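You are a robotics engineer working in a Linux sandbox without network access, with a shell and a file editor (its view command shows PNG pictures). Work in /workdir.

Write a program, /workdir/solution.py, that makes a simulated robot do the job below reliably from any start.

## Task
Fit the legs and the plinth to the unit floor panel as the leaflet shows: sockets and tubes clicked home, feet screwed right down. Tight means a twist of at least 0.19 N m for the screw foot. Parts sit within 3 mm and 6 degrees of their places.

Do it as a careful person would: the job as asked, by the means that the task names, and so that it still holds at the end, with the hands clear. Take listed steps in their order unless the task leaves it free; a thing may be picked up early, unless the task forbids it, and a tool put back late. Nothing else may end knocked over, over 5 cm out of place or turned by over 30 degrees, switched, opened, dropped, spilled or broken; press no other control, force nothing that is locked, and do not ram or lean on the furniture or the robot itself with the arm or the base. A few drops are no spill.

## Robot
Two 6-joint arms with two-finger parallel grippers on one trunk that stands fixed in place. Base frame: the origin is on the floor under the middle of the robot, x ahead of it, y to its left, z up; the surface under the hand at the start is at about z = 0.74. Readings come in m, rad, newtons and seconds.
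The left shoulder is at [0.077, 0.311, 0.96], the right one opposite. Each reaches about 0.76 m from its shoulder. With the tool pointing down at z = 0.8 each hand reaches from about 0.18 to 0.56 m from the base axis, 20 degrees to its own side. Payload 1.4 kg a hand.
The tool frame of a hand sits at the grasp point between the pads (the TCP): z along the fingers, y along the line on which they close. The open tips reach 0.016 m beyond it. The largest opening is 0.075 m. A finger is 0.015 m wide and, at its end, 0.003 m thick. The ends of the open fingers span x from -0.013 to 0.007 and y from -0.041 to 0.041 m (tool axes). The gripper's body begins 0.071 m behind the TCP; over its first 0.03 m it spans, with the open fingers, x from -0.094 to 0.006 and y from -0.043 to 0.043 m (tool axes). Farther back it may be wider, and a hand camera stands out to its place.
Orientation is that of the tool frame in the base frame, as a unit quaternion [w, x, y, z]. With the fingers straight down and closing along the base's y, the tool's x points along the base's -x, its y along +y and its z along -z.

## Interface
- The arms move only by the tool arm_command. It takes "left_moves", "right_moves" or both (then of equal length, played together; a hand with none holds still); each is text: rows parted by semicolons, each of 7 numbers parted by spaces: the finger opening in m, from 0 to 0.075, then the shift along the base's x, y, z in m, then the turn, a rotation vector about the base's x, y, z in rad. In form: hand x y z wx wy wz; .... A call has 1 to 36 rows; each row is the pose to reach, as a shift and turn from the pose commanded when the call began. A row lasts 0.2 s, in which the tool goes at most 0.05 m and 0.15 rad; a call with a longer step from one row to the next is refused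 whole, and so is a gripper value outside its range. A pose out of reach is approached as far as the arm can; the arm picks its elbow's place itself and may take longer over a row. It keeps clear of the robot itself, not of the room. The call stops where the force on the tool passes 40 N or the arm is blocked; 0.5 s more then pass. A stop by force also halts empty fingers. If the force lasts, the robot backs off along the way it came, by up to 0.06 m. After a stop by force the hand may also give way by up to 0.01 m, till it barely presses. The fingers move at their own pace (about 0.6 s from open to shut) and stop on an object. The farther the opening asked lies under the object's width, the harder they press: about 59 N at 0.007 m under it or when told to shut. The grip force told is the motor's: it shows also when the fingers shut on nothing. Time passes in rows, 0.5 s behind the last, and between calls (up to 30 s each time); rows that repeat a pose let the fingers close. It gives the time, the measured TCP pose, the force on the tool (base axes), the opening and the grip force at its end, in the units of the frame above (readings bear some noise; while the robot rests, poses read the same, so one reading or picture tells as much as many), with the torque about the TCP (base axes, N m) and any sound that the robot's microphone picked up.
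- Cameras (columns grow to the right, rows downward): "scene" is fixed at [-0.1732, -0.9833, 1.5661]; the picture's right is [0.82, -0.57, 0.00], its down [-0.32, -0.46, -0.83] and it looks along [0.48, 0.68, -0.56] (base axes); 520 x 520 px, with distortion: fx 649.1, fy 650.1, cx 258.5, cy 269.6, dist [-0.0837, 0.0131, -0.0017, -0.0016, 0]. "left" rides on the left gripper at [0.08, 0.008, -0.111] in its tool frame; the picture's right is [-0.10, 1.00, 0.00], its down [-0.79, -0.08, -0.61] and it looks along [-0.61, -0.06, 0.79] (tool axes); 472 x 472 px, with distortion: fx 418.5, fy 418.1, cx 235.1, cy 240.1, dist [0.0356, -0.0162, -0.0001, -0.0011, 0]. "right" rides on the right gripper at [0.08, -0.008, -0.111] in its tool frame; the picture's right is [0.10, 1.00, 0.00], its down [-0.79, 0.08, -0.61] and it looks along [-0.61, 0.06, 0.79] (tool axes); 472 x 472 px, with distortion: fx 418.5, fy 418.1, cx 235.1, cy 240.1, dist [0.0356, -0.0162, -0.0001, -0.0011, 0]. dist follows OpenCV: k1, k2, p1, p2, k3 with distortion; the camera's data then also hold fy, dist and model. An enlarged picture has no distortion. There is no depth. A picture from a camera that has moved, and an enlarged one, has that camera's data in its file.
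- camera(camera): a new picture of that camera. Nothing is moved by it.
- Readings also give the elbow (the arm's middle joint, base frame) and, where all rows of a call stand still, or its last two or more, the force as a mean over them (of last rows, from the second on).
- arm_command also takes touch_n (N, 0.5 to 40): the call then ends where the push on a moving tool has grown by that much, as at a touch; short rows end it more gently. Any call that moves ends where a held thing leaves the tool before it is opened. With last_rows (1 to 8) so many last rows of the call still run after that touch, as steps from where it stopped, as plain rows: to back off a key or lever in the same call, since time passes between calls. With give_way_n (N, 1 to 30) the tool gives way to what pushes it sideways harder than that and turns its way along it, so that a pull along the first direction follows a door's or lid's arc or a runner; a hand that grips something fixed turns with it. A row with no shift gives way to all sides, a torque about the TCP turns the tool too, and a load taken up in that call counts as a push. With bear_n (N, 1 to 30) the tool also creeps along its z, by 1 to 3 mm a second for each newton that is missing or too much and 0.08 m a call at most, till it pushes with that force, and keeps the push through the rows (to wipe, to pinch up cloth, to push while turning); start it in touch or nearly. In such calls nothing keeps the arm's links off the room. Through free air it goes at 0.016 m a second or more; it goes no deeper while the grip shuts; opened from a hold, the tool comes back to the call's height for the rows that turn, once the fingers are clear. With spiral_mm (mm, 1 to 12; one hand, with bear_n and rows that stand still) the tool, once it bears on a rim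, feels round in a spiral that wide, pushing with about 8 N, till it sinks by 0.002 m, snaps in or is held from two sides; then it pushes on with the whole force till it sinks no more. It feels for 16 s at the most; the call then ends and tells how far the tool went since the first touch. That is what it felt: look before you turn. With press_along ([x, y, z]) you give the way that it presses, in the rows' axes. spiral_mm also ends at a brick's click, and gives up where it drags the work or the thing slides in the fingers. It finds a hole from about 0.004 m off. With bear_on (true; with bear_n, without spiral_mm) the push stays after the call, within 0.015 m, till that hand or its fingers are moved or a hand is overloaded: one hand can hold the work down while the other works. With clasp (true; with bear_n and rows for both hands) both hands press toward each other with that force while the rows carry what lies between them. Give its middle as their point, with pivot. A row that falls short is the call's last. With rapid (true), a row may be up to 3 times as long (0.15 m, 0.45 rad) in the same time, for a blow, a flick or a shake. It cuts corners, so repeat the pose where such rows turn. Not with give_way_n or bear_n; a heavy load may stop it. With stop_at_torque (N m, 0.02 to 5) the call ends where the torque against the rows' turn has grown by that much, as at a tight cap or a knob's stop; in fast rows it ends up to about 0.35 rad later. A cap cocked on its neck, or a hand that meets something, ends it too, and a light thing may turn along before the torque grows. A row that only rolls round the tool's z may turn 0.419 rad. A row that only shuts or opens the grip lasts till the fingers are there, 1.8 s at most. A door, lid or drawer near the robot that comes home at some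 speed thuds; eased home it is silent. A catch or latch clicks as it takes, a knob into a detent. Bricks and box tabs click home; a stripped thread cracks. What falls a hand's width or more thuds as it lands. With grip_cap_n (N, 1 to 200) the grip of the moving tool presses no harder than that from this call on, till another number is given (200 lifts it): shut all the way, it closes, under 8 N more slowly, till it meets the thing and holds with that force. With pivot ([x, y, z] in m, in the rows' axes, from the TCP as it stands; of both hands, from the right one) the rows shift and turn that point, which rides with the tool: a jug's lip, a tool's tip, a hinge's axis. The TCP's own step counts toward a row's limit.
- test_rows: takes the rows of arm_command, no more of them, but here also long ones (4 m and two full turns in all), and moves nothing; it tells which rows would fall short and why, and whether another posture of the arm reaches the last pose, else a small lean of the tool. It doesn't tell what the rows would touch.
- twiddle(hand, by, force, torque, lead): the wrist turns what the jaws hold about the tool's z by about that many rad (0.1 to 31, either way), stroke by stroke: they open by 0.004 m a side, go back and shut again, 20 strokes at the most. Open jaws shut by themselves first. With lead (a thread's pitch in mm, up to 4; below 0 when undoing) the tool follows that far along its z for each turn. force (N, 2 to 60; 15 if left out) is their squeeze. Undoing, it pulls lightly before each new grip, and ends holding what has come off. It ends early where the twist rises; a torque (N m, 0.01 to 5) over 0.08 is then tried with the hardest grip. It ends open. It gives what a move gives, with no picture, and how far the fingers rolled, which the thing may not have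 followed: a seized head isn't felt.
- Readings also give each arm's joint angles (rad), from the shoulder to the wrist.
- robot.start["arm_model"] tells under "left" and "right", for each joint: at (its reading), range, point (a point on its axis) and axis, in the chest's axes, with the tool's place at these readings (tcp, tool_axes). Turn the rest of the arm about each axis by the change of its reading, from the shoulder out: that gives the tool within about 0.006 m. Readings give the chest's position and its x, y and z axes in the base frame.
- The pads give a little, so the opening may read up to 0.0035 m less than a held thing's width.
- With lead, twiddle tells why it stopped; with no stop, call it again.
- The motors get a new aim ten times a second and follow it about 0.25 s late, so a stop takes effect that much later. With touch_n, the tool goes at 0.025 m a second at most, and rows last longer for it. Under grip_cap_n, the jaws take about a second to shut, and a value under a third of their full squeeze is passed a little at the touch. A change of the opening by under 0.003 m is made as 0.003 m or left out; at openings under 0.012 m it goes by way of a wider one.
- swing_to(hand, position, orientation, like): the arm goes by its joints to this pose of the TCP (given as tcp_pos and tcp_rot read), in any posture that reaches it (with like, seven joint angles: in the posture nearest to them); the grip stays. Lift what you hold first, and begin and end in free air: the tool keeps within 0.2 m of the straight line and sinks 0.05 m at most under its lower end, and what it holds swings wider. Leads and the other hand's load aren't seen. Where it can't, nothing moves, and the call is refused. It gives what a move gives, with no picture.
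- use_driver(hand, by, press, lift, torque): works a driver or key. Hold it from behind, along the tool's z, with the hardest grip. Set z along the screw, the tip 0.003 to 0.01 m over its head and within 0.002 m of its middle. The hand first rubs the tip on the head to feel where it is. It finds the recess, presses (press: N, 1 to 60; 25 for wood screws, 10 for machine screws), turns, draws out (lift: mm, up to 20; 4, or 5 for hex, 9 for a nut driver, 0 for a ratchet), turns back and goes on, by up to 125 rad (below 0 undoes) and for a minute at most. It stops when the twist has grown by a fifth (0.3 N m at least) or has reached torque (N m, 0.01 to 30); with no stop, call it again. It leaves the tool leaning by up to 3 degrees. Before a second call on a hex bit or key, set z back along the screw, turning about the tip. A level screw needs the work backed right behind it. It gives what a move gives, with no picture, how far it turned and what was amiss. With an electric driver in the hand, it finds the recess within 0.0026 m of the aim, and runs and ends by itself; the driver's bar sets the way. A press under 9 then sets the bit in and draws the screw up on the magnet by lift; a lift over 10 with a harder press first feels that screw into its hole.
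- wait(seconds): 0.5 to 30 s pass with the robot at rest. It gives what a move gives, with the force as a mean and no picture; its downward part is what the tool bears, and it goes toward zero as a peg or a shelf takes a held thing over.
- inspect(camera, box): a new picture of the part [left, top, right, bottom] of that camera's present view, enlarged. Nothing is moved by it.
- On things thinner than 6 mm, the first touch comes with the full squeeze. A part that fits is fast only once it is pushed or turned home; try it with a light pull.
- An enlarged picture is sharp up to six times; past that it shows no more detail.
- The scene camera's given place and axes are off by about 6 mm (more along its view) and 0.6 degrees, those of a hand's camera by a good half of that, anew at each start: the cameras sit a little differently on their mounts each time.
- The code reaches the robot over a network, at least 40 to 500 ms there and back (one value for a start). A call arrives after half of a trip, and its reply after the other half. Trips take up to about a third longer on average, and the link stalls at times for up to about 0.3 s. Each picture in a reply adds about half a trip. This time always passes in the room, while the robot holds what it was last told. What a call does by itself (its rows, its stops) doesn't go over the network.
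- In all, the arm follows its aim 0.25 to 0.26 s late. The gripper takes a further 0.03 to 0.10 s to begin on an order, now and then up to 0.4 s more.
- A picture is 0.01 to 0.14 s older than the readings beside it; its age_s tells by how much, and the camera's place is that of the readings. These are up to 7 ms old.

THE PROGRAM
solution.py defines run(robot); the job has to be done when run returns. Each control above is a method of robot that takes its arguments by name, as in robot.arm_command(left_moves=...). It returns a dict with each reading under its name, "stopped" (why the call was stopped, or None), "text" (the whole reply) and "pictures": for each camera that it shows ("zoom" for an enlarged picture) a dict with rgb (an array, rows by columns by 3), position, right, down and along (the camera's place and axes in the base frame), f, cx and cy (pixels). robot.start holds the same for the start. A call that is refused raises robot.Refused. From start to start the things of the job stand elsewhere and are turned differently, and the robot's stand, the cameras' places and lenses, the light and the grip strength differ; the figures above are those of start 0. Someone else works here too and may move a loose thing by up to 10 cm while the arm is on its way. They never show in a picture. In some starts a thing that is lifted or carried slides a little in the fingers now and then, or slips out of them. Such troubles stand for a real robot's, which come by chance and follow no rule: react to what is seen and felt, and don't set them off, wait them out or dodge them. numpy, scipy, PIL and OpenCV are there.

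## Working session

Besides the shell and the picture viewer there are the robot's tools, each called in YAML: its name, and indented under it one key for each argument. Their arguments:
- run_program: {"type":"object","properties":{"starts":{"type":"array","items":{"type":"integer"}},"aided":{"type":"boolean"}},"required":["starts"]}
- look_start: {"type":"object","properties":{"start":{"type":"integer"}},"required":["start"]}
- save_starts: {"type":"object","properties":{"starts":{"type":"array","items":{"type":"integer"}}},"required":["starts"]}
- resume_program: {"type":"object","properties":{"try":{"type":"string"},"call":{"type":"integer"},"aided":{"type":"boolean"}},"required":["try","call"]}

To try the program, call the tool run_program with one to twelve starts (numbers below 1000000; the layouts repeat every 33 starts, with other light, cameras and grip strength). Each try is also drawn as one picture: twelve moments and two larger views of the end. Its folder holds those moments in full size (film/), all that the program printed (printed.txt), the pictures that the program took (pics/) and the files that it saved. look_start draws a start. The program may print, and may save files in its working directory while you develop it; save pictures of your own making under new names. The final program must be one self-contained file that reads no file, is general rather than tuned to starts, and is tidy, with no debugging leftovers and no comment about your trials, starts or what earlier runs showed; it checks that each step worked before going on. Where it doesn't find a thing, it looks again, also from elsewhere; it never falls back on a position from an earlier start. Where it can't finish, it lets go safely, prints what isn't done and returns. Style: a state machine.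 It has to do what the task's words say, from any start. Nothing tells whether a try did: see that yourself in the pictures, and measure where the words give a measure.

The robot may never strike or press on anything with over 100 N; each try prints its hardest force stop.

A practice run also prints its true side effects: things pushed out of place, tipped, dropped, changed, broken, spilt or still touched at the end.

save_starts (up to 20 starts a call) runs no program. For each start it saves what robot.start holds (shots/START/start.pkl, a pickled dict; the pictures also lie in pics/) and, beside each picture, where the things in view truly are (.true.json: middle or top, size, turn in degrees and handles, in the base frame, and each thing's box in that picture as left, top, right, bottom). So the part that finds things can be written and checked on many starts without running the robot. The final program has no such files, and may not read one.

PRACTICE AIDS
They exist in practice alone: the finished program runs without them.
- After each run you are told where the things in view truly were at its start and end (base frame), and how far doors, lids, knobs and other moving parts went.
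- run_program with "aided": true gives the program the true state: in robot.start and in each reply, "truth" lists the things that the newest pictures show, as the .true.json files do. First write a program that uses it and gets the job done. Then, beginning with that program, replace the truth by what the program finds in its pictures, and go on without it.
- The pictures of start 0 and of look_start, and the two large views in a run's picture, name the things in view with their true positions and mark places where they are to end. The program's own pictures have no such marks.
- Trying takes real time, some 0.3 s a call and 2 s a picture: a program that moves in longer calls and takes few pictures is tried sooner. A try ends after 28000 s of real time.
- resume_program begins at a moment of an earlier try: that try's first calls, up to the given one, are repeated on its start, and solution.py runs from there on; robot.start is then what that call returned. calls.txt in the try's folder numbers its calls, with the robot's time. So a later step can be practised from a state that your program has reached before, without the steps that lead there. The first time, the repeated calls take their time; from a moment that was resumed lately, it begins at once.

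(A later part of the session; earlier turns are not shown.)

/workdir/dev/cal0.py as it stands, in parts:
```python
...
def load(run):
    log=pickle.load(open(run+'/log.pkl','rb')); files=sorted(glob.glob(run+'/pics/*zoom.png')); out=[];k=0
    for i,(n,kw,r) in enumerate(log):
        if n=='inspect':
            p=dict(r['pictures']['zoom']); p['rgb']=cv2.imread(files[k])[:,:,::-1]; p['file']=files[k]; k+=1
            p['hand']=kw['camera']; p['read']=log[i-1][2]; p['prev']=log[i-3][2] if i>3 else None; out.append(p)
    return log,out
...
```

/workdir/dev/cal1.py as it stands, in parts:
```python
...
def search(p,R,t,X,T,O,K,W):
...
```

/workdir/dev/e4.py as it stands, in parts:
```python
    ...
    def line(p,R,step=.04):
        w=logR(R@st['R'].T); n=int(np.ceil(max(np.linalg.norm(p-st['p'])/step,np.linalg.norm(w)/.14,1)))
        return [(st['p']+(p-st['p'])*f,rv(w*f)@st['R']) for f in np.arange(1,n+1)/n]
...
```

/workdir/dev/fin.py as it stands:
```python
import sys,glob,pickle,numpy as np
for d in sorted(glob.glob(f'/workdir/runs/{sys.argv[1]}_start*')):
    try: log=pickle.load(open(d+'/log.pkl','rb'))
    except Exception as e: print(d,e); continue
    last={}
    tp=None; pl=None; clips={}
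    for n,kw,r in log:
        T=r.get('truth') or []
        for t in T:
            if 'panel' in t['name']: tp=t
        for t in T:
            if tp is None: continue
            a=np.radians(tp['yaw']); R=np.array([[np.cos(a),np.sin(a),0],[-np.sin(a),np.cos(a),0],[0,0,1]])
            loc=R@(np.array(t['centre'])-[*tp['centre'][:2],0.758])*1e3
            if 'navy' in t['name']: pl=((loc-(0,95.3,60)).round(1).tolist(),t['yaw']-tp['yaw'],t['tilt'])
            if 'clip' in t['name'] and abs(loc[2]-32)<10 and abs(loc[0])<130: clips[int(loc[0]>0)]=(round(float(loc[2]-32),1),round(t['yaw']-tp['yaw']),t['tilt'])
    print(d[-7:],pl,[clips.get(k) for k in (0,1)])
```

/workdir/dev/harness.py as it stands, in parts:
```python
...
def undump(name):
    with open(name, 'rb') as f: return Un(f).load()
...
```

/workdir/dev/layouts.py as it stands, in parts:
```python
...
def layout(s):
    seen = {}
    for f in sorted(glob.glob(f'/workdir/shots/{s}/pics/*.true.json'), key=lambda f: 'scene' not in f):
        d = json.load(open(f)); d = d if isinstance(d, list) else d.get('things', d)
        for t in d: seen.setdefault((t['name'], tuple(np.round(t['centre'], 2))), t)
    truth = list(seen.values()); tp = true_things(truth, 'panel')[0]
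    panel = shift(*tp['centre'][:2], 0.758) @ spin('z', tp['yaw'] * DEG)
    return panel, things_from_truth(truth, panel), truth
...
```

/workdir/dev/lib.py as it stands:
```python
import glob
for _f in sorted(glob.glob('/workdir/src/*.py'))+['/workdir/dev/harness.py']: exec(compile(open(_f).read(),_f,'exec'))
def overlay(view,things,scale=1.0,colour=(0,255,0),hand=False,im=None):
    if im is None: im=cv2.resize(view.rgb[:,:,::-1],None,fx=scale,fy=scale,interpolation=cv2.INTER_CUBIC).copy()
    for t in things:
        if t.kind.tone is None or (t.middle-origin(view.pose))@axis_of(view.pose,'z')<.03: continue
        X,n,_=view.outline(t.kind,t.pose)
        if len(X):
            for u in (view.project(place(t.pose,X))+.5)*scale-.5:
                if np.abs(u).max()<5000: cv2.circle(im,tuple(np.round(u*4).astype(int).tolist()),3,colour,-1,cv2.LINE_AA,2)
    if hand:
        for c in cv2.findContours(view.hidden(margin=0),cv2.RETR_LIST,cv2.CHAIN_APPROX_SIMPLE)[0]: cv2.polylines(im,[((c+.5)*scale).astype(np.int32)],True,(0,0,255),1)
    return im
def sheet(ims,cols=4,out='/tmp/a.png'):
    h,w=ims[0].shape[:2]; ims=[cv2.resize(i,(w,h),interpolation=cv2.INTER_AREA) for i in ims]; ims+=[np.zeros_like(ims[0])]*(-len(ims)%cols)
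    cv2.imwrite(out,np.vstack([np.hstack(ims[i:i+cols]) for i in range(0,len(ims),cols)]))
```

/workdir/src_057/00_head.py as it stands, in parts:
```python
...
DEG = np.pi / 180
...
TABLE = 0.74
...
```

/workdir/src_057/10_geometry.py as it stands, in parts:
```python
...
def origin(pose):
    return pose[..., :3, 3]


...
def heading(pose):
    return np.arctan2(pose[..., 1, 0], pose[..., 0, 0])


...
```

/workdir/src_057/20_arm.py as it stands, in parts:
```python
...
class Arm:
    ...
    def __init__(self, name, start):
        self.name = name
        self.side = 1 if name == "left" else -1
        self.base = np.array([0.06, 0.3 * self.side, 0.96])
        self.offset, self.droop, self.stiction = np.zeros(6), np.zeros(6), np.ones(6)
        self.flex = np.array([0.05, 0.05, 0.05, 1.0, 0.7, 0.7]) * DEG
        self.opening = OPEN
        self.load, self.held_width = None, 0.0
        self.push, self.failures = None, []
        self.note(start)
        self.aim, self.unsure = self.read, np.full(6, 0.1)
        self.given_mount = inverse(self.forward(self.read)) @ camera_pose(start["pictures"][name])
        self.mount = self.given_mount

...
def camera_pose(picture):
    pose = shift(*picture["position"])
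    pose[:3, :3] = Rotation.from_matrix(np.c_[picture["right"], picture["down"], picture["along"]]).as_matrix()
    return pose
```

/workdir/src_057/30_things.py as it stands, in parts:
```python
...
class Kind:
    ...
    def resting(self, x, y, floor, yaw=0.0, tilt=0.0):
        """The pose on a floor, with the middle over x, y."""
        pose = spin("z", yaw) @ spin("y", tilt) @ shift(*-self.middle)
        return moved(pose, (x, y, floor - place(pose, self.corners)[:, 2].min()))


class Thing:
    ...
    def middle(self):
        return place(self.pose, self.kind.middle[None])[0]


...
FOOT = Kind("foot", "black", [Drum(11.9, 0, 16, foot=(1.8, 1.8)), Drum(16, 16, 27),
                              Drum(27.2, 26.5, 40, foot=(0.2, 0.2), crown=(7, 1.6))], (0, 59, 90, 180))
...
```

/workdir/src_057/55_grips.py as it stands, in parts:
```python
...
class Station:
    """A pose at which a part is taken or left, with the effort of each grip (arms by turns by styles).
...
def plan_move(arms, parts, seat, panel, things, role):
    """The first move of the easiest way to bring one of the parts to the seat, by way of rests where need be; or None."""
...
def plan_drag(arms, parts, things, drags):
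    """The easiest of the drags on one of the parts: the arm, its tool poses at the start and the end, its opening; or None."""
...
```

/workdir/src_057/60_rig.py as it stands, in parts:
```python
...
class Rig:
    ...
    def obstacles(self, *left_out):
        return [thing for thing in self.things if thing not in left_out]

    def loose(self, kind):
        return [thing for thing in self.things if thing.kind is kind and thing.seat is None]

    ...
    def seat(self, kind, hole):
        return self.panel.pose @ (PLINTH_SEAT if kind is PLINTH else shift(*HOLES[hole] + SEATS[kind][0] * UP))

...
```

```bash
cd /workdir; grep -n "MOVE foot\|DRAG\|SETBACK\|CARRY" runs/058_start200/trace.txt | cut -c1-170; echo;  grep -n "MOVE foot\|DRAG\|SETBACK\|CARRY" runs/058_start210/trace.txt | cut -c1-200; python3 dev/fin.py 058; ls runs/058_start200/ck_* | tr '\n' ' '
```

```text
254:[488 914s] MOVE foot 0 left [0.47 0.47 0.76] 0 tilt 20 final 0.9000
295:[579 1116s] MOVE foot 1 right [0.3  0.07 0.76] 1 tilt 26 final 1.3000
344:[679 1335s] MOVE foot 2 right [ 0.64 -0.21  0.76] 0 tilt 30 ('rest', array([0.47, 0.04, 0.76]), 0) 0.7000
351:[697 1370s] MOVE foot 2 left [0.48 0.04 0.78] 0 tilt 10 final 0.4000
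392:[770 1551s] MOVE foot 3 left [0.71 0.33 0.76] 0 tilt 45 ('rest', array([ 0.34, -0.3 ,  0.74]), 0) 1.6000
399:[785 1585s] MOVE foot 3 right [ 0.34 -0.31  0.76] 0 tilt 5 final 0.2000
445:[866 1779s] CARRY right x0.15 h0.085 t72 m20>20 blind0.2 | left x-0.15 h0.085 t72 m25>25 blind0.3 cost 4.7 z0.81 final

250:[479 887s] MOVE foot 0 left [0.45 0.36 0.76] 0 tilt 10 final 0.3000
292:[560 1087s] MOVE foot 1 right [ 0.68 -0.33  0.76] 0 tilt 35 final 2.6000
340:[671 1322s] MOVE foot 2 right [ 0.57 -0.29  0.77] 0 tilt 10 final 0.6000
381:[743 1500s] MOVE foot 3 left [0.74 0.11 0.76] 0 tilt 66 ('rest', array([0.38, 0.31, 0.75]), 59) 10.6000
383:[746 1534s] MOVE foot 3 left [0.74 0.12 0.75] 0 tilt 66 ('rest', array([0.38, 0.31, 0.75]), 59) 10.8000
390:[761 1581s] MOVE foot 3 right [0.37 0.3  0.76] 59 tilt 44 final 1.8000
392:[764 1592s] SETBACK take the foot is not where it was 
396:[797 1659s] MOVE foot 3 left [0.35 0.35 0.76] 59 tilt 19 ('rest', array([ 0.47, -0.06,  0.76]), 0) 1.4000
403:[812 1689s] MOVE foot 3 right [ 0.47 -0.06  0.78] 0 tilt 20 final 1.1000
451:[911 1909s] CARRY right x0.14 h0.087 t64 m35>35 blind0.2 | left x-0.14 h0.086 t68 m30>30 blind0.2 cost 5.8 z0.91 rest
482:[961 2044s] CARRY left x-0.01 h0.109 t35 m0>0 blind1.0 cost 5.1 z0.91 final
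538:[1036 2205s] SETBACK check_plinth the plinth is not at its seat with its pins in the eyes 
549:[1096 2326s] CARRY left x-0.01 h0.110 t20 m0>0 blind1.0 cost 4.8 z0.81 final
tart200 ([1.1, -0.7, -0.0], 0.0, 0) [(0.0, -2, 0), (0.0, -2, 0)]
tart210 ([-0.7, 1.0, -0.0], 0.0, 0) [(0.0, 1, 0), (0.0, 1, 0)]
runs/058_start200/ck_0075_survey.pkl runs/058_start200/ck_0116_choose.pkl runs/058_start200/ck_0140_choose.pkl runs/058_start200/ck_0167_choose.pkl runs/058_start200/ck_0192_choose.pkl runs/058_start200/ck_0235_choose.pkl runs/058_start200/ck_0260_choose.pkl runs/058_start200/ck_0284_choose.pkl runs/058_start200/ck_0308_choose.pkl runs/058_start200/ck_0326_choose.pkl runs/058_start200/ck_0353_choose.pkl runs/058_start200/ck_0370_choose.pkl runs/058_start200/ck_0372_choose.pkl runs/058_start200/ck_0388_choose.pkl runs/058_start200/ck_0404_choose.pkl runs/058_start200/ck_0431_choose.pkl runs/058_start200/ck_0462_choose.pkl runs/058_start200/ck_0488_choose.pkl runs/058_start200/ck_0510_choose.pkl runs/058_start200/ck_0579_choose.pkl runs/058_start200/ck_0603_choose.pkl runs/058_start200/ck_0679_choose.pkl runs/058_start200/ck_0697_choose.pkl runs/058_start200/ck_0721_choose.pkl runs/058_start200/ck_0770_choose.pkl runs/058_start200/ck_0785_choose.pkl runs/058_start200/ck_0809_choose.pkl runs/058_start200/ck_0856_choose.pkl runs/058_start200/ck_0893_hang_plinth.pkl runs/058_start200/ck_0923_check_plinth.pkl runs/058_start200/ck_0942_choose.pkl 
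```

```bash
cd /workdir; ls -l --time-style=full-iso solution.py runs/058_start200/ck_0075_survey.pkl runs/058_start200/ck_0942_choose.pkl runs/058_start200/film.png runs/058_start210/film.png | awk '{print $7,$9}'; ls -l --time-style=full-iso runs/058_start210/ck_* | awk '{print $7,$9}' | sed -n '1p;$p'; uptime; df -h /workdir | tail -1; du -sh cache runs
```

```text
08:10:50.334239760 runs/058_start200/ck_0075_survey.pkl
08:51:01.378355023 runs/058_start200/ck_0942_choose.pkl
00:00:00.000000000 runs/058_start200/film.png
00:00:00.000000000 runs/058_start210/film.png
08:08:48.330233927 solution.py
08:10:53.186239896 runs/058_start210/ck_0075_survey.pkl
09:06:19.730398926 runs/058_start210/ck_1241_choose.pkl
 09:07:39 up 12:04,  0 users,  load average: 1.10, 0.55, 0.45
/dev/vda        252G   20G   63G  24% /
4.9G	cache
7.8G	runs
```

```bash
cd /workdir; cat > /tmp/t4.py <<'E'
exec(open('/workdir/dev/lib.py').read())
def say(*a): pass
job=undump('/workdir/runs/058_start200/ck_0770_choose.pkl')[0]; rig=job.rig; arm=rig.arms[1]; print(arm.base, origin(rig.panel.pose), TABLE)
for t in rig.things:
    if not t.seat: print(t.kind.name, t.middle.round(3))
foot=rig.loose(FOOT)[0]
for xy in ((0.76,0.31),(0.78,0.31),(0.797,0.316),(0.81,0.31),(0.82,0.31),(0.797,0.29),(0.83,0.31),(0.84,0.31)):
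    foot.pose=FOOT.resting(*xy,TABLE)
    task = (rig.arms, rig.loose(FOOT), rig.seat(FOOT, 3), rig.panel.pose, rig.things)
    t=time.time(); out=[]
    for role in ('source','cramped source'):
        s=Station(rig.arms,foot,rig.obstacles(foot),role); m=plan_move(*task,role)
        out+=[np.isfinite(s.taking).sum(), m and round(m.cost,1)]
    print(xy,*out,plan_drag(rig.arms,[foot],rig.things,pawings) is not None, round(time.time()-t))
E
python3 /tmp/t4.py; cat dev/layouts.py | head -30; ls shots | tr '\n' ' '
```

```text
[0.06 0.3  0.96] [0.4807 0.0366 0.758 ] 0.74
platform [0.027 0.    1.15 ]
panel [0.481 0.037 0.749]
walls and leaflet [0.39 0.04 1.19]
stand [0.678 0.102 0.757]
holder [0.522 0.301 0.751]
holder [ 0.513 -0.225  0.751]
plinth [0.689 0.101 0.807]
foot [0.711 0.328 0.759]
(0.76, 0.31) 12 10.5 14 10.9 True 54
(0.78, 0.31) 12 10.5 13 11.0 True 54
(0.797, 0.316) 10 10.6 10 11.0 False 54
(0.81, 0.31) 4 10.8 6 11.3 False 54
(0.82, 0.31) 3 11.2 4 11.6 False 54
(0.797, 0.29) 8 10.6 9 11.0 False 55
(0.83, 0.31) 0 None 2 11.9 False 54
(0.84, 0.31) 0 None 1 15.5 False 55
import json
def layout(s):
    seen = {}
    for f in sorted(glob.glob(f'/workdir/shots/{s}/pics/*.true.json'), key=lambda f: 'scene' not in f):
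        d = json.load(open(f)); d = d if isinstance(d, list) else d.get('things', d)
        for t in d: seen.setdefault((t['name'], tuple(np.round(t['centre'], 2))), t)
    truth = list(seen.values()); tp = true_things(truth, 'panel')[0]
    panel = shift(*tp['centre'][:2], 0.758) @ spin('z', tp['yaw'] * DEG)
    return panel, things_from_truth(truth, panel), truth
def fake_rig(s):
    class R: start = pickle.load(open(f'/workdir/shots/{s}/start.pkl', 'rb'))
    rig = Rig(R); panel, things, truth = layout(s)
    rig.things = [Thing(PLATFORM, shift()), Thing(ROOM, shift(*origin(panel)[:2], TABLE)), Thing(PANEL, panel)] + things
    return rig
0 1 10 11 12 13 14 15 16 17 18 19 2 20 21 22 23 24 25 26 27 28 29 3 30 31 32 4 5 6 7 8 9 
```

```bash
cd /workdir; cat > /tmp/t5.py <<'E'
exec(open('/workdir/dev/lib.py').read()); exec(open('/workdir/dev/layouts.py').read())
for s in range(33):
    panel,things,truth=layout(s)
    if s==0: print({t['name'] for t in truth})
    l=[t for t in truth if 'leaflet' in t['name']]
    pl=[t for t in truth if 'navy' in t['name']][0]
    feet=sorted([t for t in truth if 'foot' in t['name']],key=lambda t:-t['centre'][0])
    print(s,origin(panel)[:2].round(3),round(heading(panel)/DEG),[( (np.array(t['centre'])-(*origin(panel)[:2],0)).round(3),t.get('size'),t['yaw'],t['tilt']) for t in l[:1]],'plinth',np.round(pl['centre'][:2],2),'far foot',np.round(feet[0]['centre'][:2],2))
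E
python3 /tmp/t5.py
```

```text
{'short navy plinth', 'plinth clip', 'screw foot', 'leg socket', 'leg tube', 'unit floor panel'}
0 [ 0.501 -0.015] -88 [] plinth [ 0.7  -0.01] far foot [0.66 0.24]
1 [ 0.5   -0.102] -92 [] plinth [ 0.68 -0.01] far foot [ 0.63 -0.52]
2 [0.495 0.05 ] -90 [] plinth [0.69 0.12] far foot [0.71 0.34]
3 [ 0.424 -0.099] -93 [] plinth [ 0.65 -0.04] far foot [ 0.67 -0.36]
4 [0.505 0.037] -90 [] plinth [0.66 0.02] far foot [0.78 0.31]
5 [ 0.403 -0.154] -90 [] plinth [ 0.58 -0.16] far foot [ 0.58 -0.4 ]
6 [0.456 0.017] -90 [] plinth [0.66 0.01] far foot [0.66 0.3 ]
7 [0.445 0.   ] -90 [] plinth [ 0.64 -0.01] far foot [0.65 0.25]
8 [ 0.505 -0.099] -89 [] plinth [ 0.66 -0.1 ] far foot [0.74 0.11]
9 [ 0.458 -0.145] -89 [] plinth [ 0.64 -0.13] far foot [ 0.63 -0.49]
10 [ 0.414 -0.04 ] -92 [] plinth [ 0.65 -0.02] far foot [0.69 0.22]
11 [ 0.407 -0.161] -91 [] plinth [ 0.65 -0.17] far foot [ 0.66 -0.51]
12 [ 0.463 -0.045] -6 [] plinth [ 0.67 -0.07] far foot [0.74 0.13]
13 [ 0.445 -0.1  ] -90 [] plinth [ 0.65 -0.1 ] far foot [0.62 0.11]
14 [0.445 0.2  ] -90 [] plinth [0.64 0.14] far foot [ 0.66 -0.09]
15 [ 0.495 -0.1  ] -90 [] plinth [ 0.76 -0.09] far foot [ 0.68 -0.42]
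16 [ 0.445 -0.05 ] -90 [] plinth [ 0.64 -0.08] far foot [ 0.68 -0.29]
17 [ 0.454 -0.067] -88 [] plinth [ 0.62 -0.14] far foot [0.62 0.14]
18 [ 0.404 -0.15 ] -90 [] plinth [ 0.59 -0.13] far foot [ 0.6  -0.38]
19 [ 0.545 -0.05 ] -90 [] plinth [ 0.71 -0.04] far foot [ 0.79 -0.3 ]
20 [0.414 0.118] -92 [] plinth [0.62 0.07] far foot [ 0.62 -0.22]
21 [ 0.425 -0.006] -87 [] plinth [0.66 0.  ] far foot [ 0.66 -0.22]
22 [ 0.429 -0.043] -92 [] plinth [ 0.66 -0.03] far foot [ 0.68 -0.32]
23 [ 0.468 -0.149] -87 [] plinth [ 0.65 -0.14] far foot [ 0.73 -0.3 ]
24 [0.395 0.05 ] -90 [] plinth [0.65 0.12] far foot [ 0.6  -0.07]
25 [ 0.445 -0.1  ] -90 [] plinth [ 0.63 -0.15] far foot [ 0.68 -0.45]
26 [0.434 0.057] -90 [] plinth [0.63 0.16] far foot [ 0.64 -0.26]
27 [0.455 0.058] -2 [] plinth [0.66 0.06] far foot [0.73 0.29]
28 [ 0.424 -0.107] -96 [] plinth [ 0.63 -0.08] far foot [ 0.63 -0.34]
29 [ 0.49 -0.05] -97 [] plinth [ 0.68 -0.01] far foot [ 0.75 -0.22]
30 [ 0.397 -0.162] -93 [] plinth [ 0.57 -0.12] far foot [ 0.6  -0.35]
31 [ 0.549 -0.106] -90 [] plinth [ 0.74 -0.04] far foot [ 0.75 -0.41]
32 [0.475 0.053] -86 [] plinth [ 0.7  -0.01] far foot [0.75 0.26]
```

View /workdir/runs/057_start210/film.png

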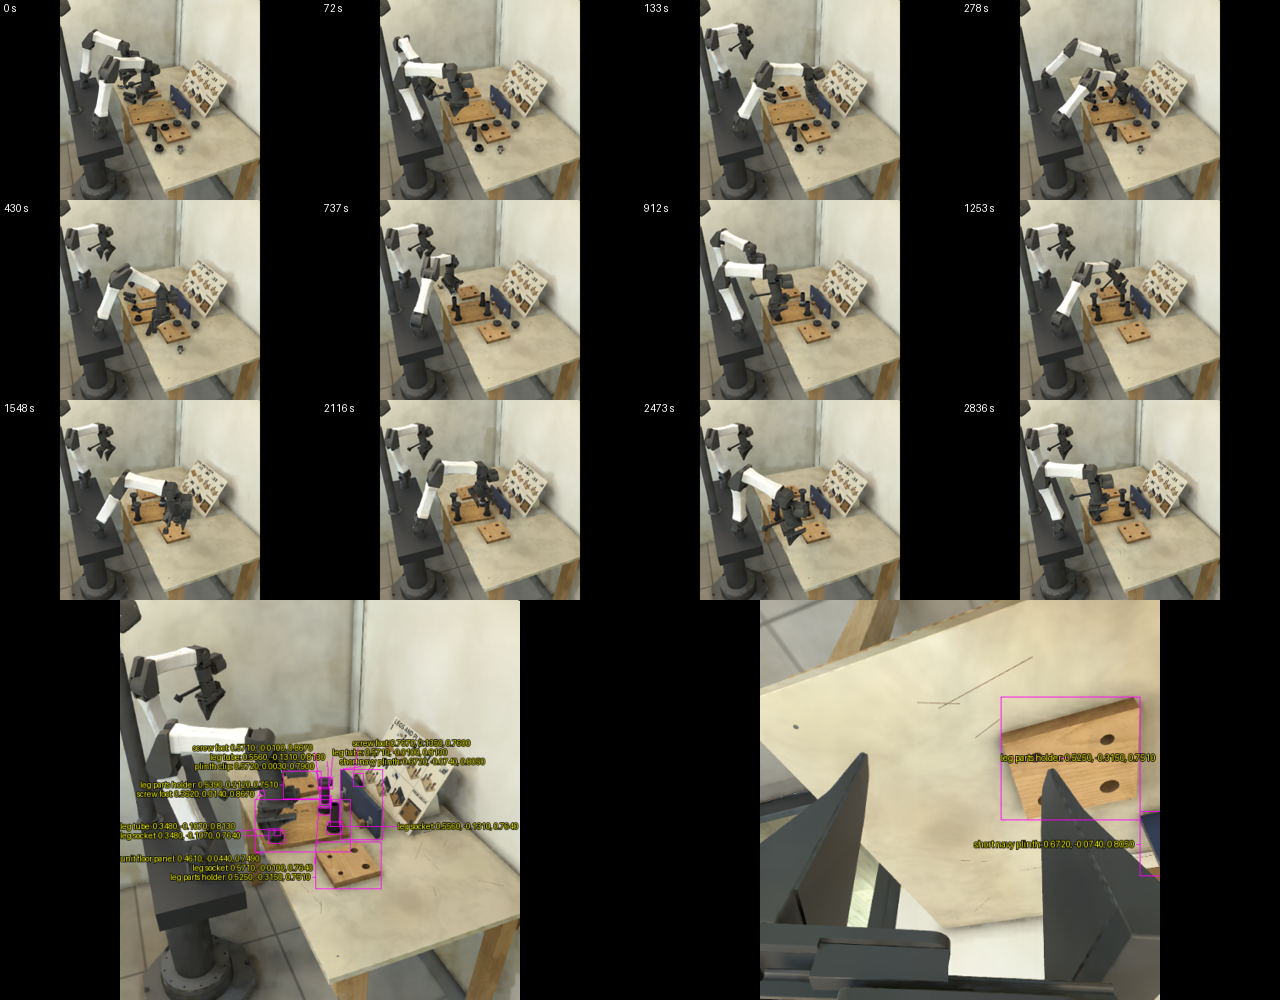

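```bash
cd /workdir; cat > /tmp/t6.py <<'E'
exec(open('/workdir/dev/lib.py').read()); exec(open('/workdir/dev/layouts.py').read())
ims=[]
for s in (2,12,8,19,23,27,4,29,31,14,5,24):
    panel,things,truth=layout(s)
    st=pickle.load(open(f'/workdir/shots/{s}/start.pkl','rb')); p=st['pictures']['scene']
    R=np.array([p['right'],p['down'],p['along']]); K=np.array([[p['f'],0,p['cx']],[0,p.get('fy',p['f']),p['cy']],[0,0,1]])
    def proj(X): return cv2.projectPoints((np.array(X,float)-p['position'])@R.T,np.zeros(3),np.zeros(3),K,np.array(p['dist']))[0][:,0]
    # top view at table height, relative to the panel
    xs=np.arange(0.15,0.6,0.001); ys=np.arange(0.35,-0.35,-0.001)
    X,Y=np.meshgrid(xs,ys); P=np.c_[X.ravel()+panel[0,3],Y.ravel()+panel[1,3],np.full(X.size,0.74)]
    u=proj(P).reshape(*X.shape,2).astype(np.float32)
    im=cv2.remap(p['rgb'][:,:,::-1].copy(),u[...,0],u[...,1],cv2.INTER_CUBIC)
    for x in (0.2,0.3,0.4,0.5): cv2.line(im,(int((x-.15)*1e3),0),(int((x-.15)*1e3),700),(0,0,255),1)
    for y in (-.2,-.1,0,.1,.2): cv2.line(im,(0,int((.35-y)*1e3)),(450,int((.35-y)*1e3)),(0,0,255),1)
    cv2.putText(im,str(s),(5,30),0,1,(0,0,255),2)
    ims.append(cv2.resize(im,None,fx=.65,fy=.65,interpolation=cv2.INTER_AREA))
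sheet(ims,6)
E
python3 /tmp/t6.py; grep -rh -o "'name': '[a-z ]*'" /dev/null; python3 - <<'E'
import pickle,glob
names={}
for f in sorted(glob.glob('/workdir/runs/05[28]*/log.pkl')):
    L=pickle.load(open(f,'rb')); got=None; pan=None
    for n,kw,d in L:
        for t in d.get('truth') or []:
            names[t['name']]=t
            if 'leaflet' in t['name']: got=t
            if 'panel' in t['name'] and pan is None: pan=t
    print(f[-22:-8],pan['centre'],got and {k:v for k,v in got.items() if k not in('box','name')})
print(names.keys())
E
```

```text
s/052_start103 [0.505, 0.037, 0.749] None
s/052_start107 [0.505, -0.099, 0.749] None
s/052_start110 [0.407, -0.161, 0.749] None
s/052_start111 [0.463, -0.045, 0.749] None
s/052_start114 [0.495, -0.1, 0.749] {'centre': [0.909, -0.1, 0.873], 'size': [0.42, 0.193, 0.265], 'yaw': -90.0, 'tilt': 0, 'foot_top_z': [0.74, 1.005]}
s/052_start118 [0.545, -0.05, 0.749] None
s/052_start120 [0.425, -0.006, 0.749] None
s/052_start122 [0.468, -0.149, 0.749] None
s/052_start123 [0.395, 0.05, 0.749] {'centre': [0.794, 0.057, 0.873], 'size': [0.42, 0.193, 0.265], 'yaw': -90.0, 'tilt': 0, 'foot_top_z': [0.74, 1.005]}
s/052_start126 [0.455, 0.058, 0.749] None
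s/052_start128 [0.49, -0.05, 0.749] None
s/052_start130 [0.549, -0.106, 0.749] None
s/058_start200 [0.495, 0.05, 0.749] None
s/058_start210 [0.463, -0.045, 0.749] None
dict_keys(['unit floor panel', 'plinth clip', 'short navy plinth', 'leg socket', 'leg tube', 'screw foot', 'leg parts holder', 'plinth holder', 'plinth leaflet'])
```

View /tmp/a.png

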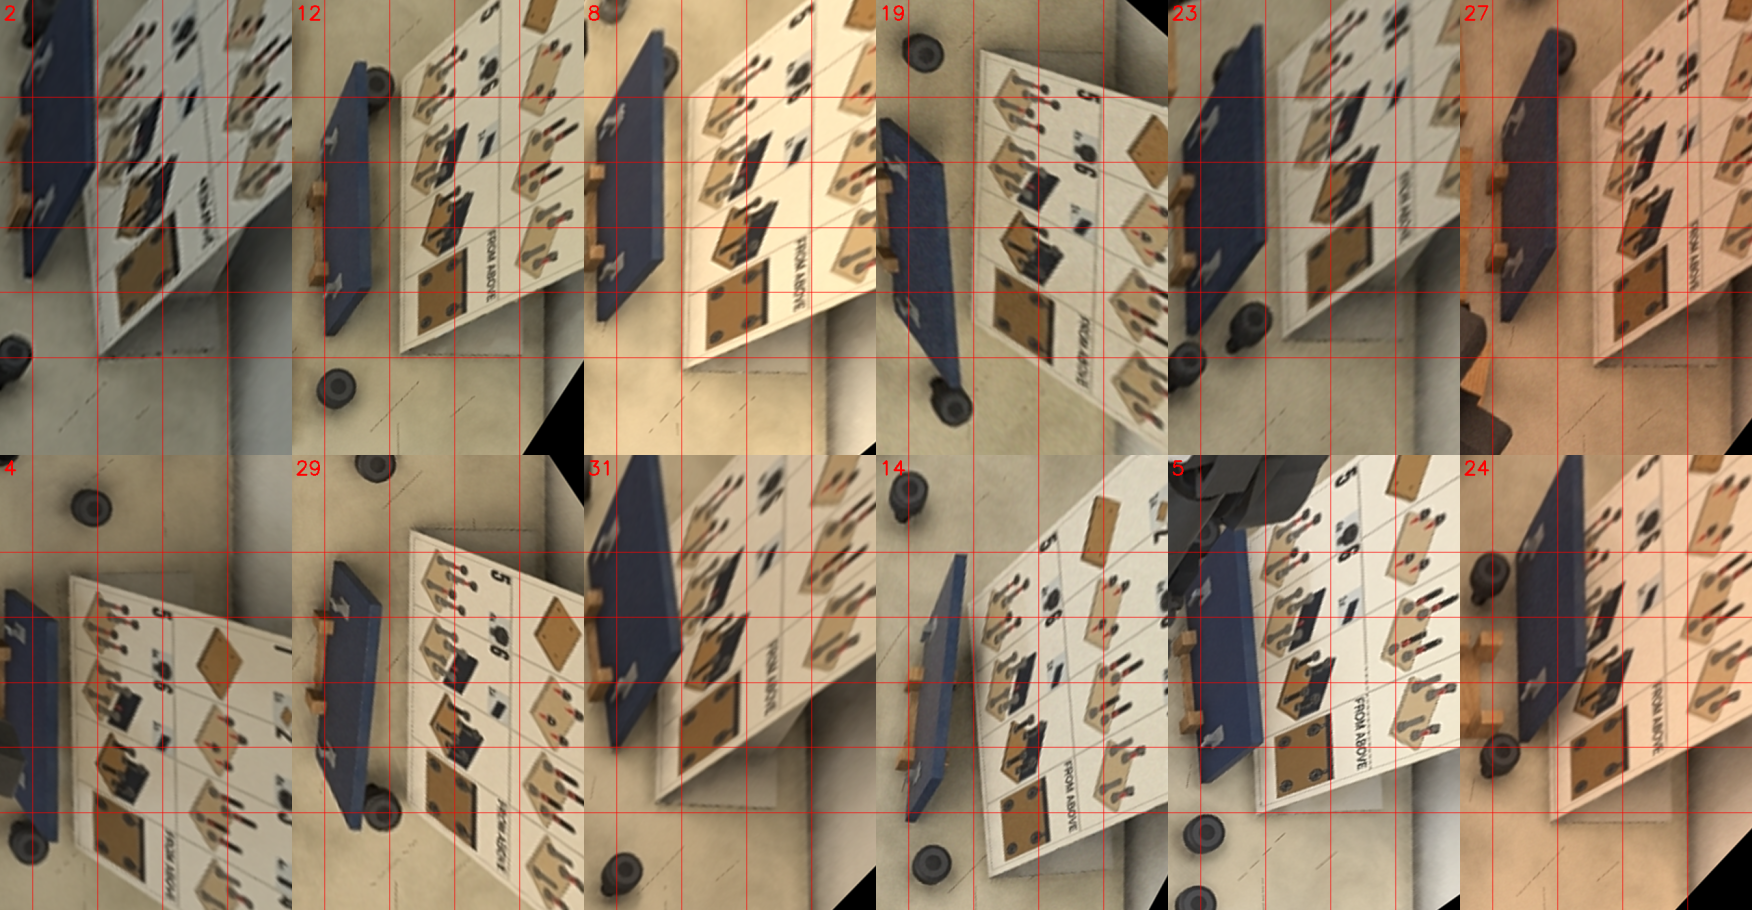

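```bash
cd /workdir; python3 - <<'E'
import glob,re
for f in sorted(glob.glob('runs/0[45]*/trace.txt')):
    L=open(f).read().split('\n')
    for i,l in enumerate(L):
        m=re.search(r'MOVE foot.*tilt (\d+) .* ([\d.]+)$',l)
        if 'DRAG' in l and 'foot' in ''.join(L[i-3:i+8]): print(f[5:-10],l[:100])
        if m and int(m[1])>=64 and float(m[2])>7:
            out=[]
            for k in L[i+1:i+12]:
                if 'MOVE' in k: break
                if re.search('shut|SETBACK|in hand|reach',k): out.append(re.sub(r'\s+',' ',k.split('] ',1)[1])[:48])
            if out: print(f[5:-10],re.sub(r'\s+',' ',l.split('foot')[1])[:42],'|'.join(out))
E
```

```text
046_start70  3 left [0.78 0.31 0.76] 0 tilt 66 ('rest'  reach [-0.3 1.3 0. 2.4 1.2 3. ]| shut 0.0186 [-0.6 1.2 -0.6 -2.1 7.8 4.6] [-9. -| in hand [ 5.9 -1.6 1.3 35.6 0. -6.9] 78 0.9600| in hand [ 0. -0. 0.1 0.7 -1.7 -0.8] 78 0.9600
046_start74  3 left [0.73 0.1 0.76] 0 tilt 66 ('rest',  reach [-3.8 -1.2 -5.1 0.2 11.9 -4.8]| reach [-0.6 0.6 0.6 -0.7 -5.3 1.4]| shut 0.0181 [-0.7 0.7 0.5 -0.9 -7.2 1.4] [ 1.6 | in hand [ 3.2 -3. 1.8 45.8 16.3 -7.9] 69 0.9200| in hand [-0.1 -0.1 0. -1.7 0.9 -1.1] 73 0.9700
046_start78  3 left [0.74 0.11 0.76] 0 tilt 66 ('rest'  reach [-0.1 1.2 -0.1 1. 5.2 -0.7]| shut 0.0192 [-0.3 1.8 -1.3 -3.9 14.1 6.8] [-9.1| in hand [ 4.3 -1.8 3. 23.3 -9.2 -3.8] 75 0.8900| in hand [ 0.1 -0.1 -0.1 -2.8 -0.4 -1.1] 76 0.93
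046_start85  2 right [ 0.79 -0.31 0.76] 0 tilt 66 ('re  reach [ 0.7 0.5 1.2 -2.5 -2.6 -0.2]| shut 0.0180 [ 0.9 0.9 2.2 -2. -7.7 2.5] [ 7.1 -| in hand [ 5.1 1.9 -0. -47.4 54.8 2.7] 72 0.9400|SETBACK set_down a part slipped out of the right
046_start89  3 right [ 0.72 -0.31 0.76] 0 tilt 66 ('re  reach [-0.3 -0.8 -0.5 2.2 -0. 1.4]| shut 0.0181 [-0.2 -0.8 -1. 4.5 3.9 0.6] [-8.1 2| in hand [ 4. 1.3 1.4 -58.6 51.1 -5.1] 74 0.8800| in hand [ 0.1 0.4 -0.1 -0. -5.6 -1.3] 47 0.6700
046_start95  3 right [ 0.76 -0.22 0.76] 0 tilt 66 ('re  reach [ 0.3 0.5 0.9 4.1 -3.1 2.4]| shut 0.0207 [ 0. 0.1 -1. 7.3 4.7 -1.5] [-9.3 1.| in hand [ 1.6 -0.9 0.8 -26.9 100.3 -9.7] 73 0.8| in hand [-0. -0.1 0. -1.6 -1.8 -3. ] 73 0.8900
051_start64  2 right [ 0.75 -0.43 0.76] 0 tilt 66 ('re  reach [-2.7 1.5 -7.7 5.6 12.3 3.1]| reach [ -4.5 1.4 -10.5 1.7 5.4 -1.6]| reach [ 2.4 -1.6 4.1 -7.2 -8.3 -1. ]|SETBACK take something is in the right hand's wa
051_start64  2 right [ 0.75 -0.43 0.76] 1 tilt 66 ('re  reach [-2. 1.1 -5.1 6.6 13.1 1.2]| reach [ 0. 0.4 -0.7 2.8 2.9 -0.1]| shut 0.0209 [ 0.5 -0.8 0.9 6.6 5.7 -5.2] [-4.2 |SETBACK take a part slipped out of the right han
052_start103 [725 1602s] DRAG left [0.776 0.316 0.778] [0.731 0.315 0.778]
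052_start107  3 left [0.73 0.1 0.76] 0 tilt 66 ('rest',  reach [ 0.7 -0.5 -0.6 3.1 -1.1 4.5]| shut 0.0205 [ 1.4 -0.2 -0.9 4.1 1.2 7.8] [-9. 2| in hand [ 2.9 -2.7 1. 66.8 43.4 -6.9] 81 0.9300| in hand [-0. -0.1 0.1 -1.7 0.5 -3.7] 79 0.8900
052_start111  3 left [0.74 0.11 0.75] 1 tilt 66 ('rest'  reach [ 1.3 0.2 0.2 0.8 -3.6 0. ]| shut 0.0210 [ 1.5 0.2 0.8 -0.6 -2.5 0.8] [-12. | in hand [ 0.8 -3. 1.1 64.5 57.9 -0.5] 71 0.8300| in hand [ 0.1 -0.1 -0.1 3.1 -2.7 1.6] 75 0.8600
052_start118 [960 1824s] DRAG right [ 0.789 -0.312  0.778] [ 0.744 -0.311  0.778]
052_start118 [996 1920s] DRAG right [ 0.771 -0.312  0.792] [ 0.726 -0.312  0.792]
052_start118 [1040 2024s] DRAG right [ 0.771 -0.312  0.792] [ 0.726 -0.312  0.792]
052_start118 [1080 2124s] DRAG right [ 0.771 -0.312  0.792] [ 0.726 -0.312  0.792]
052_start118 [1116 2221s] DRAG right [ 0.771 -0.312  0.792] [ 0.726 -0.312  0.792]
052_start118 [1152 2315s] DRAG right [ 0.771 -0.312  0.792] [ 0.726 -0.312  0.792]
052_start118 [1193 2416s] DRAG right [ 0.771 -0.312  0.792] [ 0.726 -0.312  0.792]
052_start118 [1231 2510s] DRAG right [ 0.771 -0.312  0.792] [ 0.726 -0.312  0.792]
052_start118 [1272 2609s] DRAG right [ 0.771 -0.312  0.792] [ 0.726 -0.312  0.792]
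052_start118 [1309 2702s] DRAG right [ 0.771 -0.312  0.792] [ 0.726 -0.312  0.792]
052_start118 [1350 2799s] DRAG right [ 0.771 -0.312  0.792] [ 0.726 -0.312  0.792]
052_start118 [1383 2887s] DRAG right [ 0.771 -0.312  0.792] [ 0.726 -0.312  0.792]
052_start118 [1423 2986s] DRAG right [ 0.771 -0.312  0.792] [ 0.726 -0.312  0.792]
052_start118 [1460 3079s] DRAG right [ 0.771 -0.312  0.792] [ 0.726 -0.312  0.792]
052_start118 [1502 3179s] DRAG right [ 0.771 -0.312  0.792] [ 0.726 -0.312  0.792]
052_start118 [1541 3279s] DRAG right [ 0.771 -0.312  0.792] [ 0.726 -0.312  0.792]
052_start128  3 right [ 0.76 -0.22 0.76] 0 tilt 66 ('re  reach [-0.5 -0.8 0.1 0.5 -1.9 -3.2]| shut 0.0195 [-0.9 -0.8 -2.5 -0.7 8. -3.2] [-7.4| in hand [ 3.7 0.7 2.9 9. 65.8 -7.5] 68 0.8400| in hand [-0.1 0. 0.2 0.5 0.1 -0.1] 76 0.9300
052_start130  2 right [ 0.75 -0.43 0.76] 0 tilt 66 ('re  reach [ 0.6 1.1 -3.3 0.1 1.4 2.1]| shut 0.0242 [ 1. 1.2 -1.5 3.9 2.7 2.6] [-12.8 3|SETBACK take the foot was missed 
052_start130  2 right [ 0.75 -0.43 0.76] 1 tilt 67 ('re  reach [ 1.5 -0.7 4.6 -4.3 -12.9 0.1]| shut 0.0211 [-1. -0.8 -1.8 10.4 2.8 -3.9] [-0.1| in hand [ 2.8 1.1 4.1 -23.2 -26.9 6.4] 77 0.950|SETBACK set_down a part slipped out of the right
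058_start210  3 left [0.74 0.12 0.75] 0 tilt 66 ('rest'  reach [ 1.5 1.1 1. 2.6 -2.4 5.8]| shut 0.0192 [ 1.3 1.3 -0. 1.9 5.2 9. ] [-12.3 2| in hand [ 3.1 -0.2 1. 69.8 59.2 -1.5] 76 0.8900| in hand [-0. 0.1 0.3 6.3 -2.9 -1.1] 77 0.8800
```

```bash
cd /workdir; ls runs/057_start200 | head; ls runs/057_start200/pics | wc -l; tail -3 runs/057_start200/calls.txt | cut -c1-400; f=$(ls runs/057_start200/pics/*.json | tail -1); echo $f; cat $f | tr -d ' \n' | cut -c1-700; cat src/20_arm.py
```

```text
calls.txt
film
film.png
pics
printed.txt
solution.py
674
1102 2445.9 s arm_command
1103 2446.0 s inspect
1104 2478.9 s arm_command
runs/057_start200/pics/998_zoom.json
{"position":[0.3715,-0.0903,1.0349],"right":[-0.92,-0.2079,-0.3322],"down":[-0.3894,0.5794,0.7159],"along":[0.0438,0.788,-0.6141],"f":422.1,"cx":234.5,"cy":239.9,"age_s":0.037}
# ---------------------------------------------------------------- the arms

UPPER_ARM = 0.264
FOREARM = np.array([0.245, 0.06])
WRIST = 0.074
HAND = shift(0.1663, 0, -0.044) @ spin("y", np.pi / 2)
LOWEST = np.array([-2.0, -1.0, -1.5, -1.536, -1.536, -2.059])
HIGHEST = np.array([2.0, 2.0, 1.45, 1.536, 1.536, 2.059])
STIFFNESS = np.array([80.0, 80.0, 80.0, 10.0, 10.0, 10.0])
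OPEN = 0.075


class Arm:
    """Kinematics of one arm, and the gap between its readings, its commands and where it truly is.

    The links lie off the readings by an offset, by sag under their weight and by play in the gears.
    aim is the command that stands. The readings trail it by a droop and by up to a dead band; lag says how much of
    that (-1 to 1) is taken up, and more is a push on something. push is the force and torque that the tool is to
    put on what it touches. failures are the tool poses at which a grip came to nothing.
    """

    GEAR_PLAY = np.array([0.14, 0.09, 0.03, 0.0, 0.07, 0.02]) * DEG
    FRICTION = np.array([0.38, 0.3, 0.55, 0.68, 0.72, 0.74]) * DEG
    LOAD_FRICTION = np.array([0, 0.125, 0.08, 0.45, 0.8, 0]) * DEG
    DROOP_GAIN = np.array([0.05, 0.35, 0.45, 0.5, 0.15, 0.1])

    def __init__(self, name, start):
        self.name = name
        self.side = 1 if name == "left" else -1
        self.base = np.array([0.06, 0.3 * self.side, 0.96])
        self.offset, self.droop, self.stiction = np.zeros(6), np.zeros(6), np.ones(6)
        self.flex = np.array([0.05, 0.05, 0.05, 1.0, 0.7, 0.7]) * DEG
        self.opening = OPEN
        self.load, self.held_width = None, 0.0
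        self.push, self.failures = None, []
        self.note(start)
        self.aim, self.unsure = self.read, np.full(6, 0.1)
        self.given_mount = inverse(self.forward(self.read)) @ camera_pose(start["pictures"][name])
        self.mount = self.given_mount

    def note(self, reply):
        q = reply[self.name + "_joint angles"]
        self.read = np.array([-self.side * q[0], q[1], q[3] - np.pi / 2, q[4],
                              self.side * (q[5] - np.pi / 2), -self.side * q[6]])
        self.force = np.array(reply[self.name + "_force"])
        self.torque = np.array(reply[self.name + "_ft_torque"])
        self.width = reply[self.name + "_gripper_width"]

    def links(self, joints):
        """The frames behind each joint, and the tool's."""
        q = np.moveaxis(joints, -1, 0)
        steps = [shift(*self.base) @ spin("z", q[0]), shift(0.02) @ spin("y", q[1]),
                 shift(z=UPPER_ARM) @ spin("y", q[2]), shift(FOREARM[0], 0, FOREARM[1]) @ spin("y", q[3]),
                 shift(WRIST) @ spin("z", q[4]), spin("x", q[5]), HAND]
        return list(itertools.accumulate(steps, np.matmul))

    def forward(self, joints):
        return self.links(joints)[-1]

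    def solve(self, tool):
        """Joint angles for tool poses, and how far (rad) they keep from all limits; below 0: out of reach."""
        wrist = tool @ inverse(HAND)
        x, y, z = np.moveaxis(origin(wrist) - self.base, -1, 0)
        swing = np.arctan2(y, x)
        m = spin("z", -swing) @ wrist
        pitch = np.arctan2(-m[..., 2, 0], m[..., 0, 0])
        pitch = np.where(pitch < -2, pitch + 2 * np.pi, pitch)
        out, rise = np.hypot(x, y) - 0.02 - WRIST * np.cos(pitch), z + WRIST * np.sin(pitch)
        span, fore = np.hypot(out, rise), norm(FOREARM)
        at_shoulder = np.arccos(np.clip((UPPER_ARM ** 2 + span ** 2 - fore ** 2) / (2 * UPPER_ARM * span), -1, 1))
        at_wrist = np.arccos(np.clip((fore ** 2 + span ** 2 - UPPER_ARM ** 2) / (2 * fore * span), -1, 1))
        shoulder = np.pi / 2 - np.arctan2(rise, out) - at_shoulder
        slope = np.arctan2(FOREARM[1], FOREARM[0]) - np.arctan2(rise, out) + at_wrist
        joints = np.stack([swing, shoulder, slope - shoulder, pitch - slope, np.arcsin(np.clip(m[..., 1, 0], -1, 1)),
                           np.arctan2(-m[..., 1, 2], m[..., 1, 1])], -1)
        read = joints - self.offset
        room = np.minimum(read - LOWEST, HIGHEST - read).min(-1)
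        room = np.minimum(room, 1.4 - np.abs(joints[..., 4]))
        return joints, np.minimum(room, 8 * (UPPER_ARM + fore - span))

    def gravity(self, joints):
        links = self.links(joints)
        weights = [(origin(links[2]), 1.15), (origin(links[3]), 0.75), (origin(links[4]), 0.55),
                   (origin(links[5]) + 0.06 * axis_of(links[5], "x"), 0.7)]
        moments = [sum(np.sum(axis_of(links[j], axis) * np.cross(at - origin(links[j]), -9.81 * mass * UP), -1)
                       for at, mass in weights[min(max(j - 1, 0), 3):]) for j, axis in enumerate("zyyyzx")]
        return np.stack(moments, -1)

    def moments(self, joints, push):
        """The joint torques that make the tool push with a force and a torque."""
        links = self.links(joints)
        return np.stack([np.sum(axis_of(link, axis) * (np.cross(origin(links[-1]) - origin(link), push[:3]) + push[3:]), -1)
                         for link, axis in zip(links, "zyyyzx")], -1)

    def bias(self, joints):
        return self.offset + self.flex * self.gravity(joints)

    def band(self, joints):
        return self.stiction * (self.FRICTION + self.LOAD_FRICTION * np.abs(self.gravity(joints)))

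    def slack(self, lag):
        return -self.GEAR_PLAY * np.clip(lag, -1, 1)

    def true(self, read, lag):
        strain = self.flex * STIFFNESS * self.band(read) * (lag - np.clip(lag, -1.3, 1.3))
        return read + self.bias(read + self.offset) + self.slack(lag) - strain

    @property
    def joints(self):
        return self.true(self.read, self.lag)

    @property
    def tool(self):
        return self.forward(self.joints)

    @property
    def lag(self):
        return (self.aim - self.read - self.droop) / self.band(self.read)

    @property
    def vagueness(self):
        """How much coarser the tool is placed because the arm is nearly stretched."""
        return 0.003 * np.clip((-0.6 - self.read[2]) / 0.25, 0, 1)

    @property
    def span(self):
        """How far the fingers will be apart."""
        return self.width if self.load else self.opening

    def aims(self, path):
        """Commands that take the links along a path of true joint angles, and the lag at each."""
        joints = np.vstack([self.joints, path])
        wanted = joints - self.bias(joints)
        lags = [np.clip(self.lag, -1.3, 1.3)]
        for step in np.diff(wanted, axis=0):
            lags.append(np.clip(lags[-1] + step / (0.08 * DEG), np.minimum(lags[-1], -1), np.maximum(lags[-1], 1)))
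        lags = np.array(lags)
        aims = wanted - self.slack(lags) + lags * self.band(wanted) + self.droop
        if self.push is not None:
            aims += (1 / STIFFNESS + self.flex) * self.moments(joints, self.push)
        return np.vstack([self.aim, np.clip(aims[1:], LOWEST + 0.004, HIGHEST - 0.004)]), lags

    def observe(self, reply, aim, lag):
        """Takes the readings after a command, and learns from the joints that it dragged through free air.

        After a stop (no aim) the robot commands about the pose it has got to.
        """
        before = self.read
        self.note(reply)
        if aim is None:
            self.aim, self.unsure = self.read, np.full(6, 0.8)
            return
        self.aim = aim
        dragged = (np.abs(self.read - before) > 0.3 * DEG) & (np.abs(lag) > 0.95) & (self.push is None)
        miss = dragged * (self.lag - np.sign(lag))
        if np.abs(miss).max() > 2.5:
            self.unsure = np.full(6, 0.8)
        self.aim = aim - self.unsure * miss * self.band(self.read)
        miss = (1 - self.unsure) * np.clip(miss, -1, 1)
        self.droop = self.droop + self.DROOP_GAIN * miss * self.band(self.read)
        self.stiction = self.stiction * (1 + 0.05 * miss * np.sign(lag))
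        self.unsure = np.maximum(self.unsure / (1 + dragged * self.unsure), 0.04)


def drive(robot, paths, hold=2, **options):
    """Sends arms along paths of true joint angles (of equal length) and returns the last reply."""
    plans = {arm: np.hstack(arm.aims(np.atleast_2d(path))) for arm, path in paths.items()}
    needs = []
    for arm, plan in plans.items():
        tools = arm.forward(plan[:, :6])
        steps = between(tools[:-1], tools[1:])
        needs += [norm(steps[:, :3]) / 0.045, norm(steps[:, 3:]) / 0.135]
    counts = np.max(needs, 0).astype(int) + 1
    ticks = np.concatenate([[0]] + [k + np.arange(1, n + 1) / n for k, n in enumerate(counts)] + [[len(counts)] * hold])
    plans = {arm: np.array([np.interp(ticks, np.arange(len(plan)), column) for column in plan.T]).T
             for arm, plan in plans.items()}
    for first in range(0, len(ticks) - 1, 36):
        last = min(first + 36, len(ticks) - 1)
        moves = {}
        for arm, plan in plans.items():
            tools = arm.forward(plan[first:last + 1, :6])
            moves[arm.name + "_moves"] = as_rows(arm.opening, between(tools[0], tools[1:]))
        reply = robot.arm_command(**moves, **options)
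        if "out of reach" in reply["text"]:
            reply = dict(reply, stopped="out of reach")
        for arm, plan in plans.items():
            arm.observe(reply, None if reply["stopped"] else plan[last, :6], plan[last, 6:])
        if reply["stopped"]:
            break
    return reply


def as_rows(opening, twists):
    return "; ".join(" ".join(f"{value:.5f}" for value in (opening, *twist)) for twist in twists)


def camera_pose(picture):
    pose = shift(*picture["position"])
    pose[:3, :3] = Rotation.from_matrix(np.c_[picture["right"], picture["down"], picture["along"]]).as_matrix()
    return pose
```

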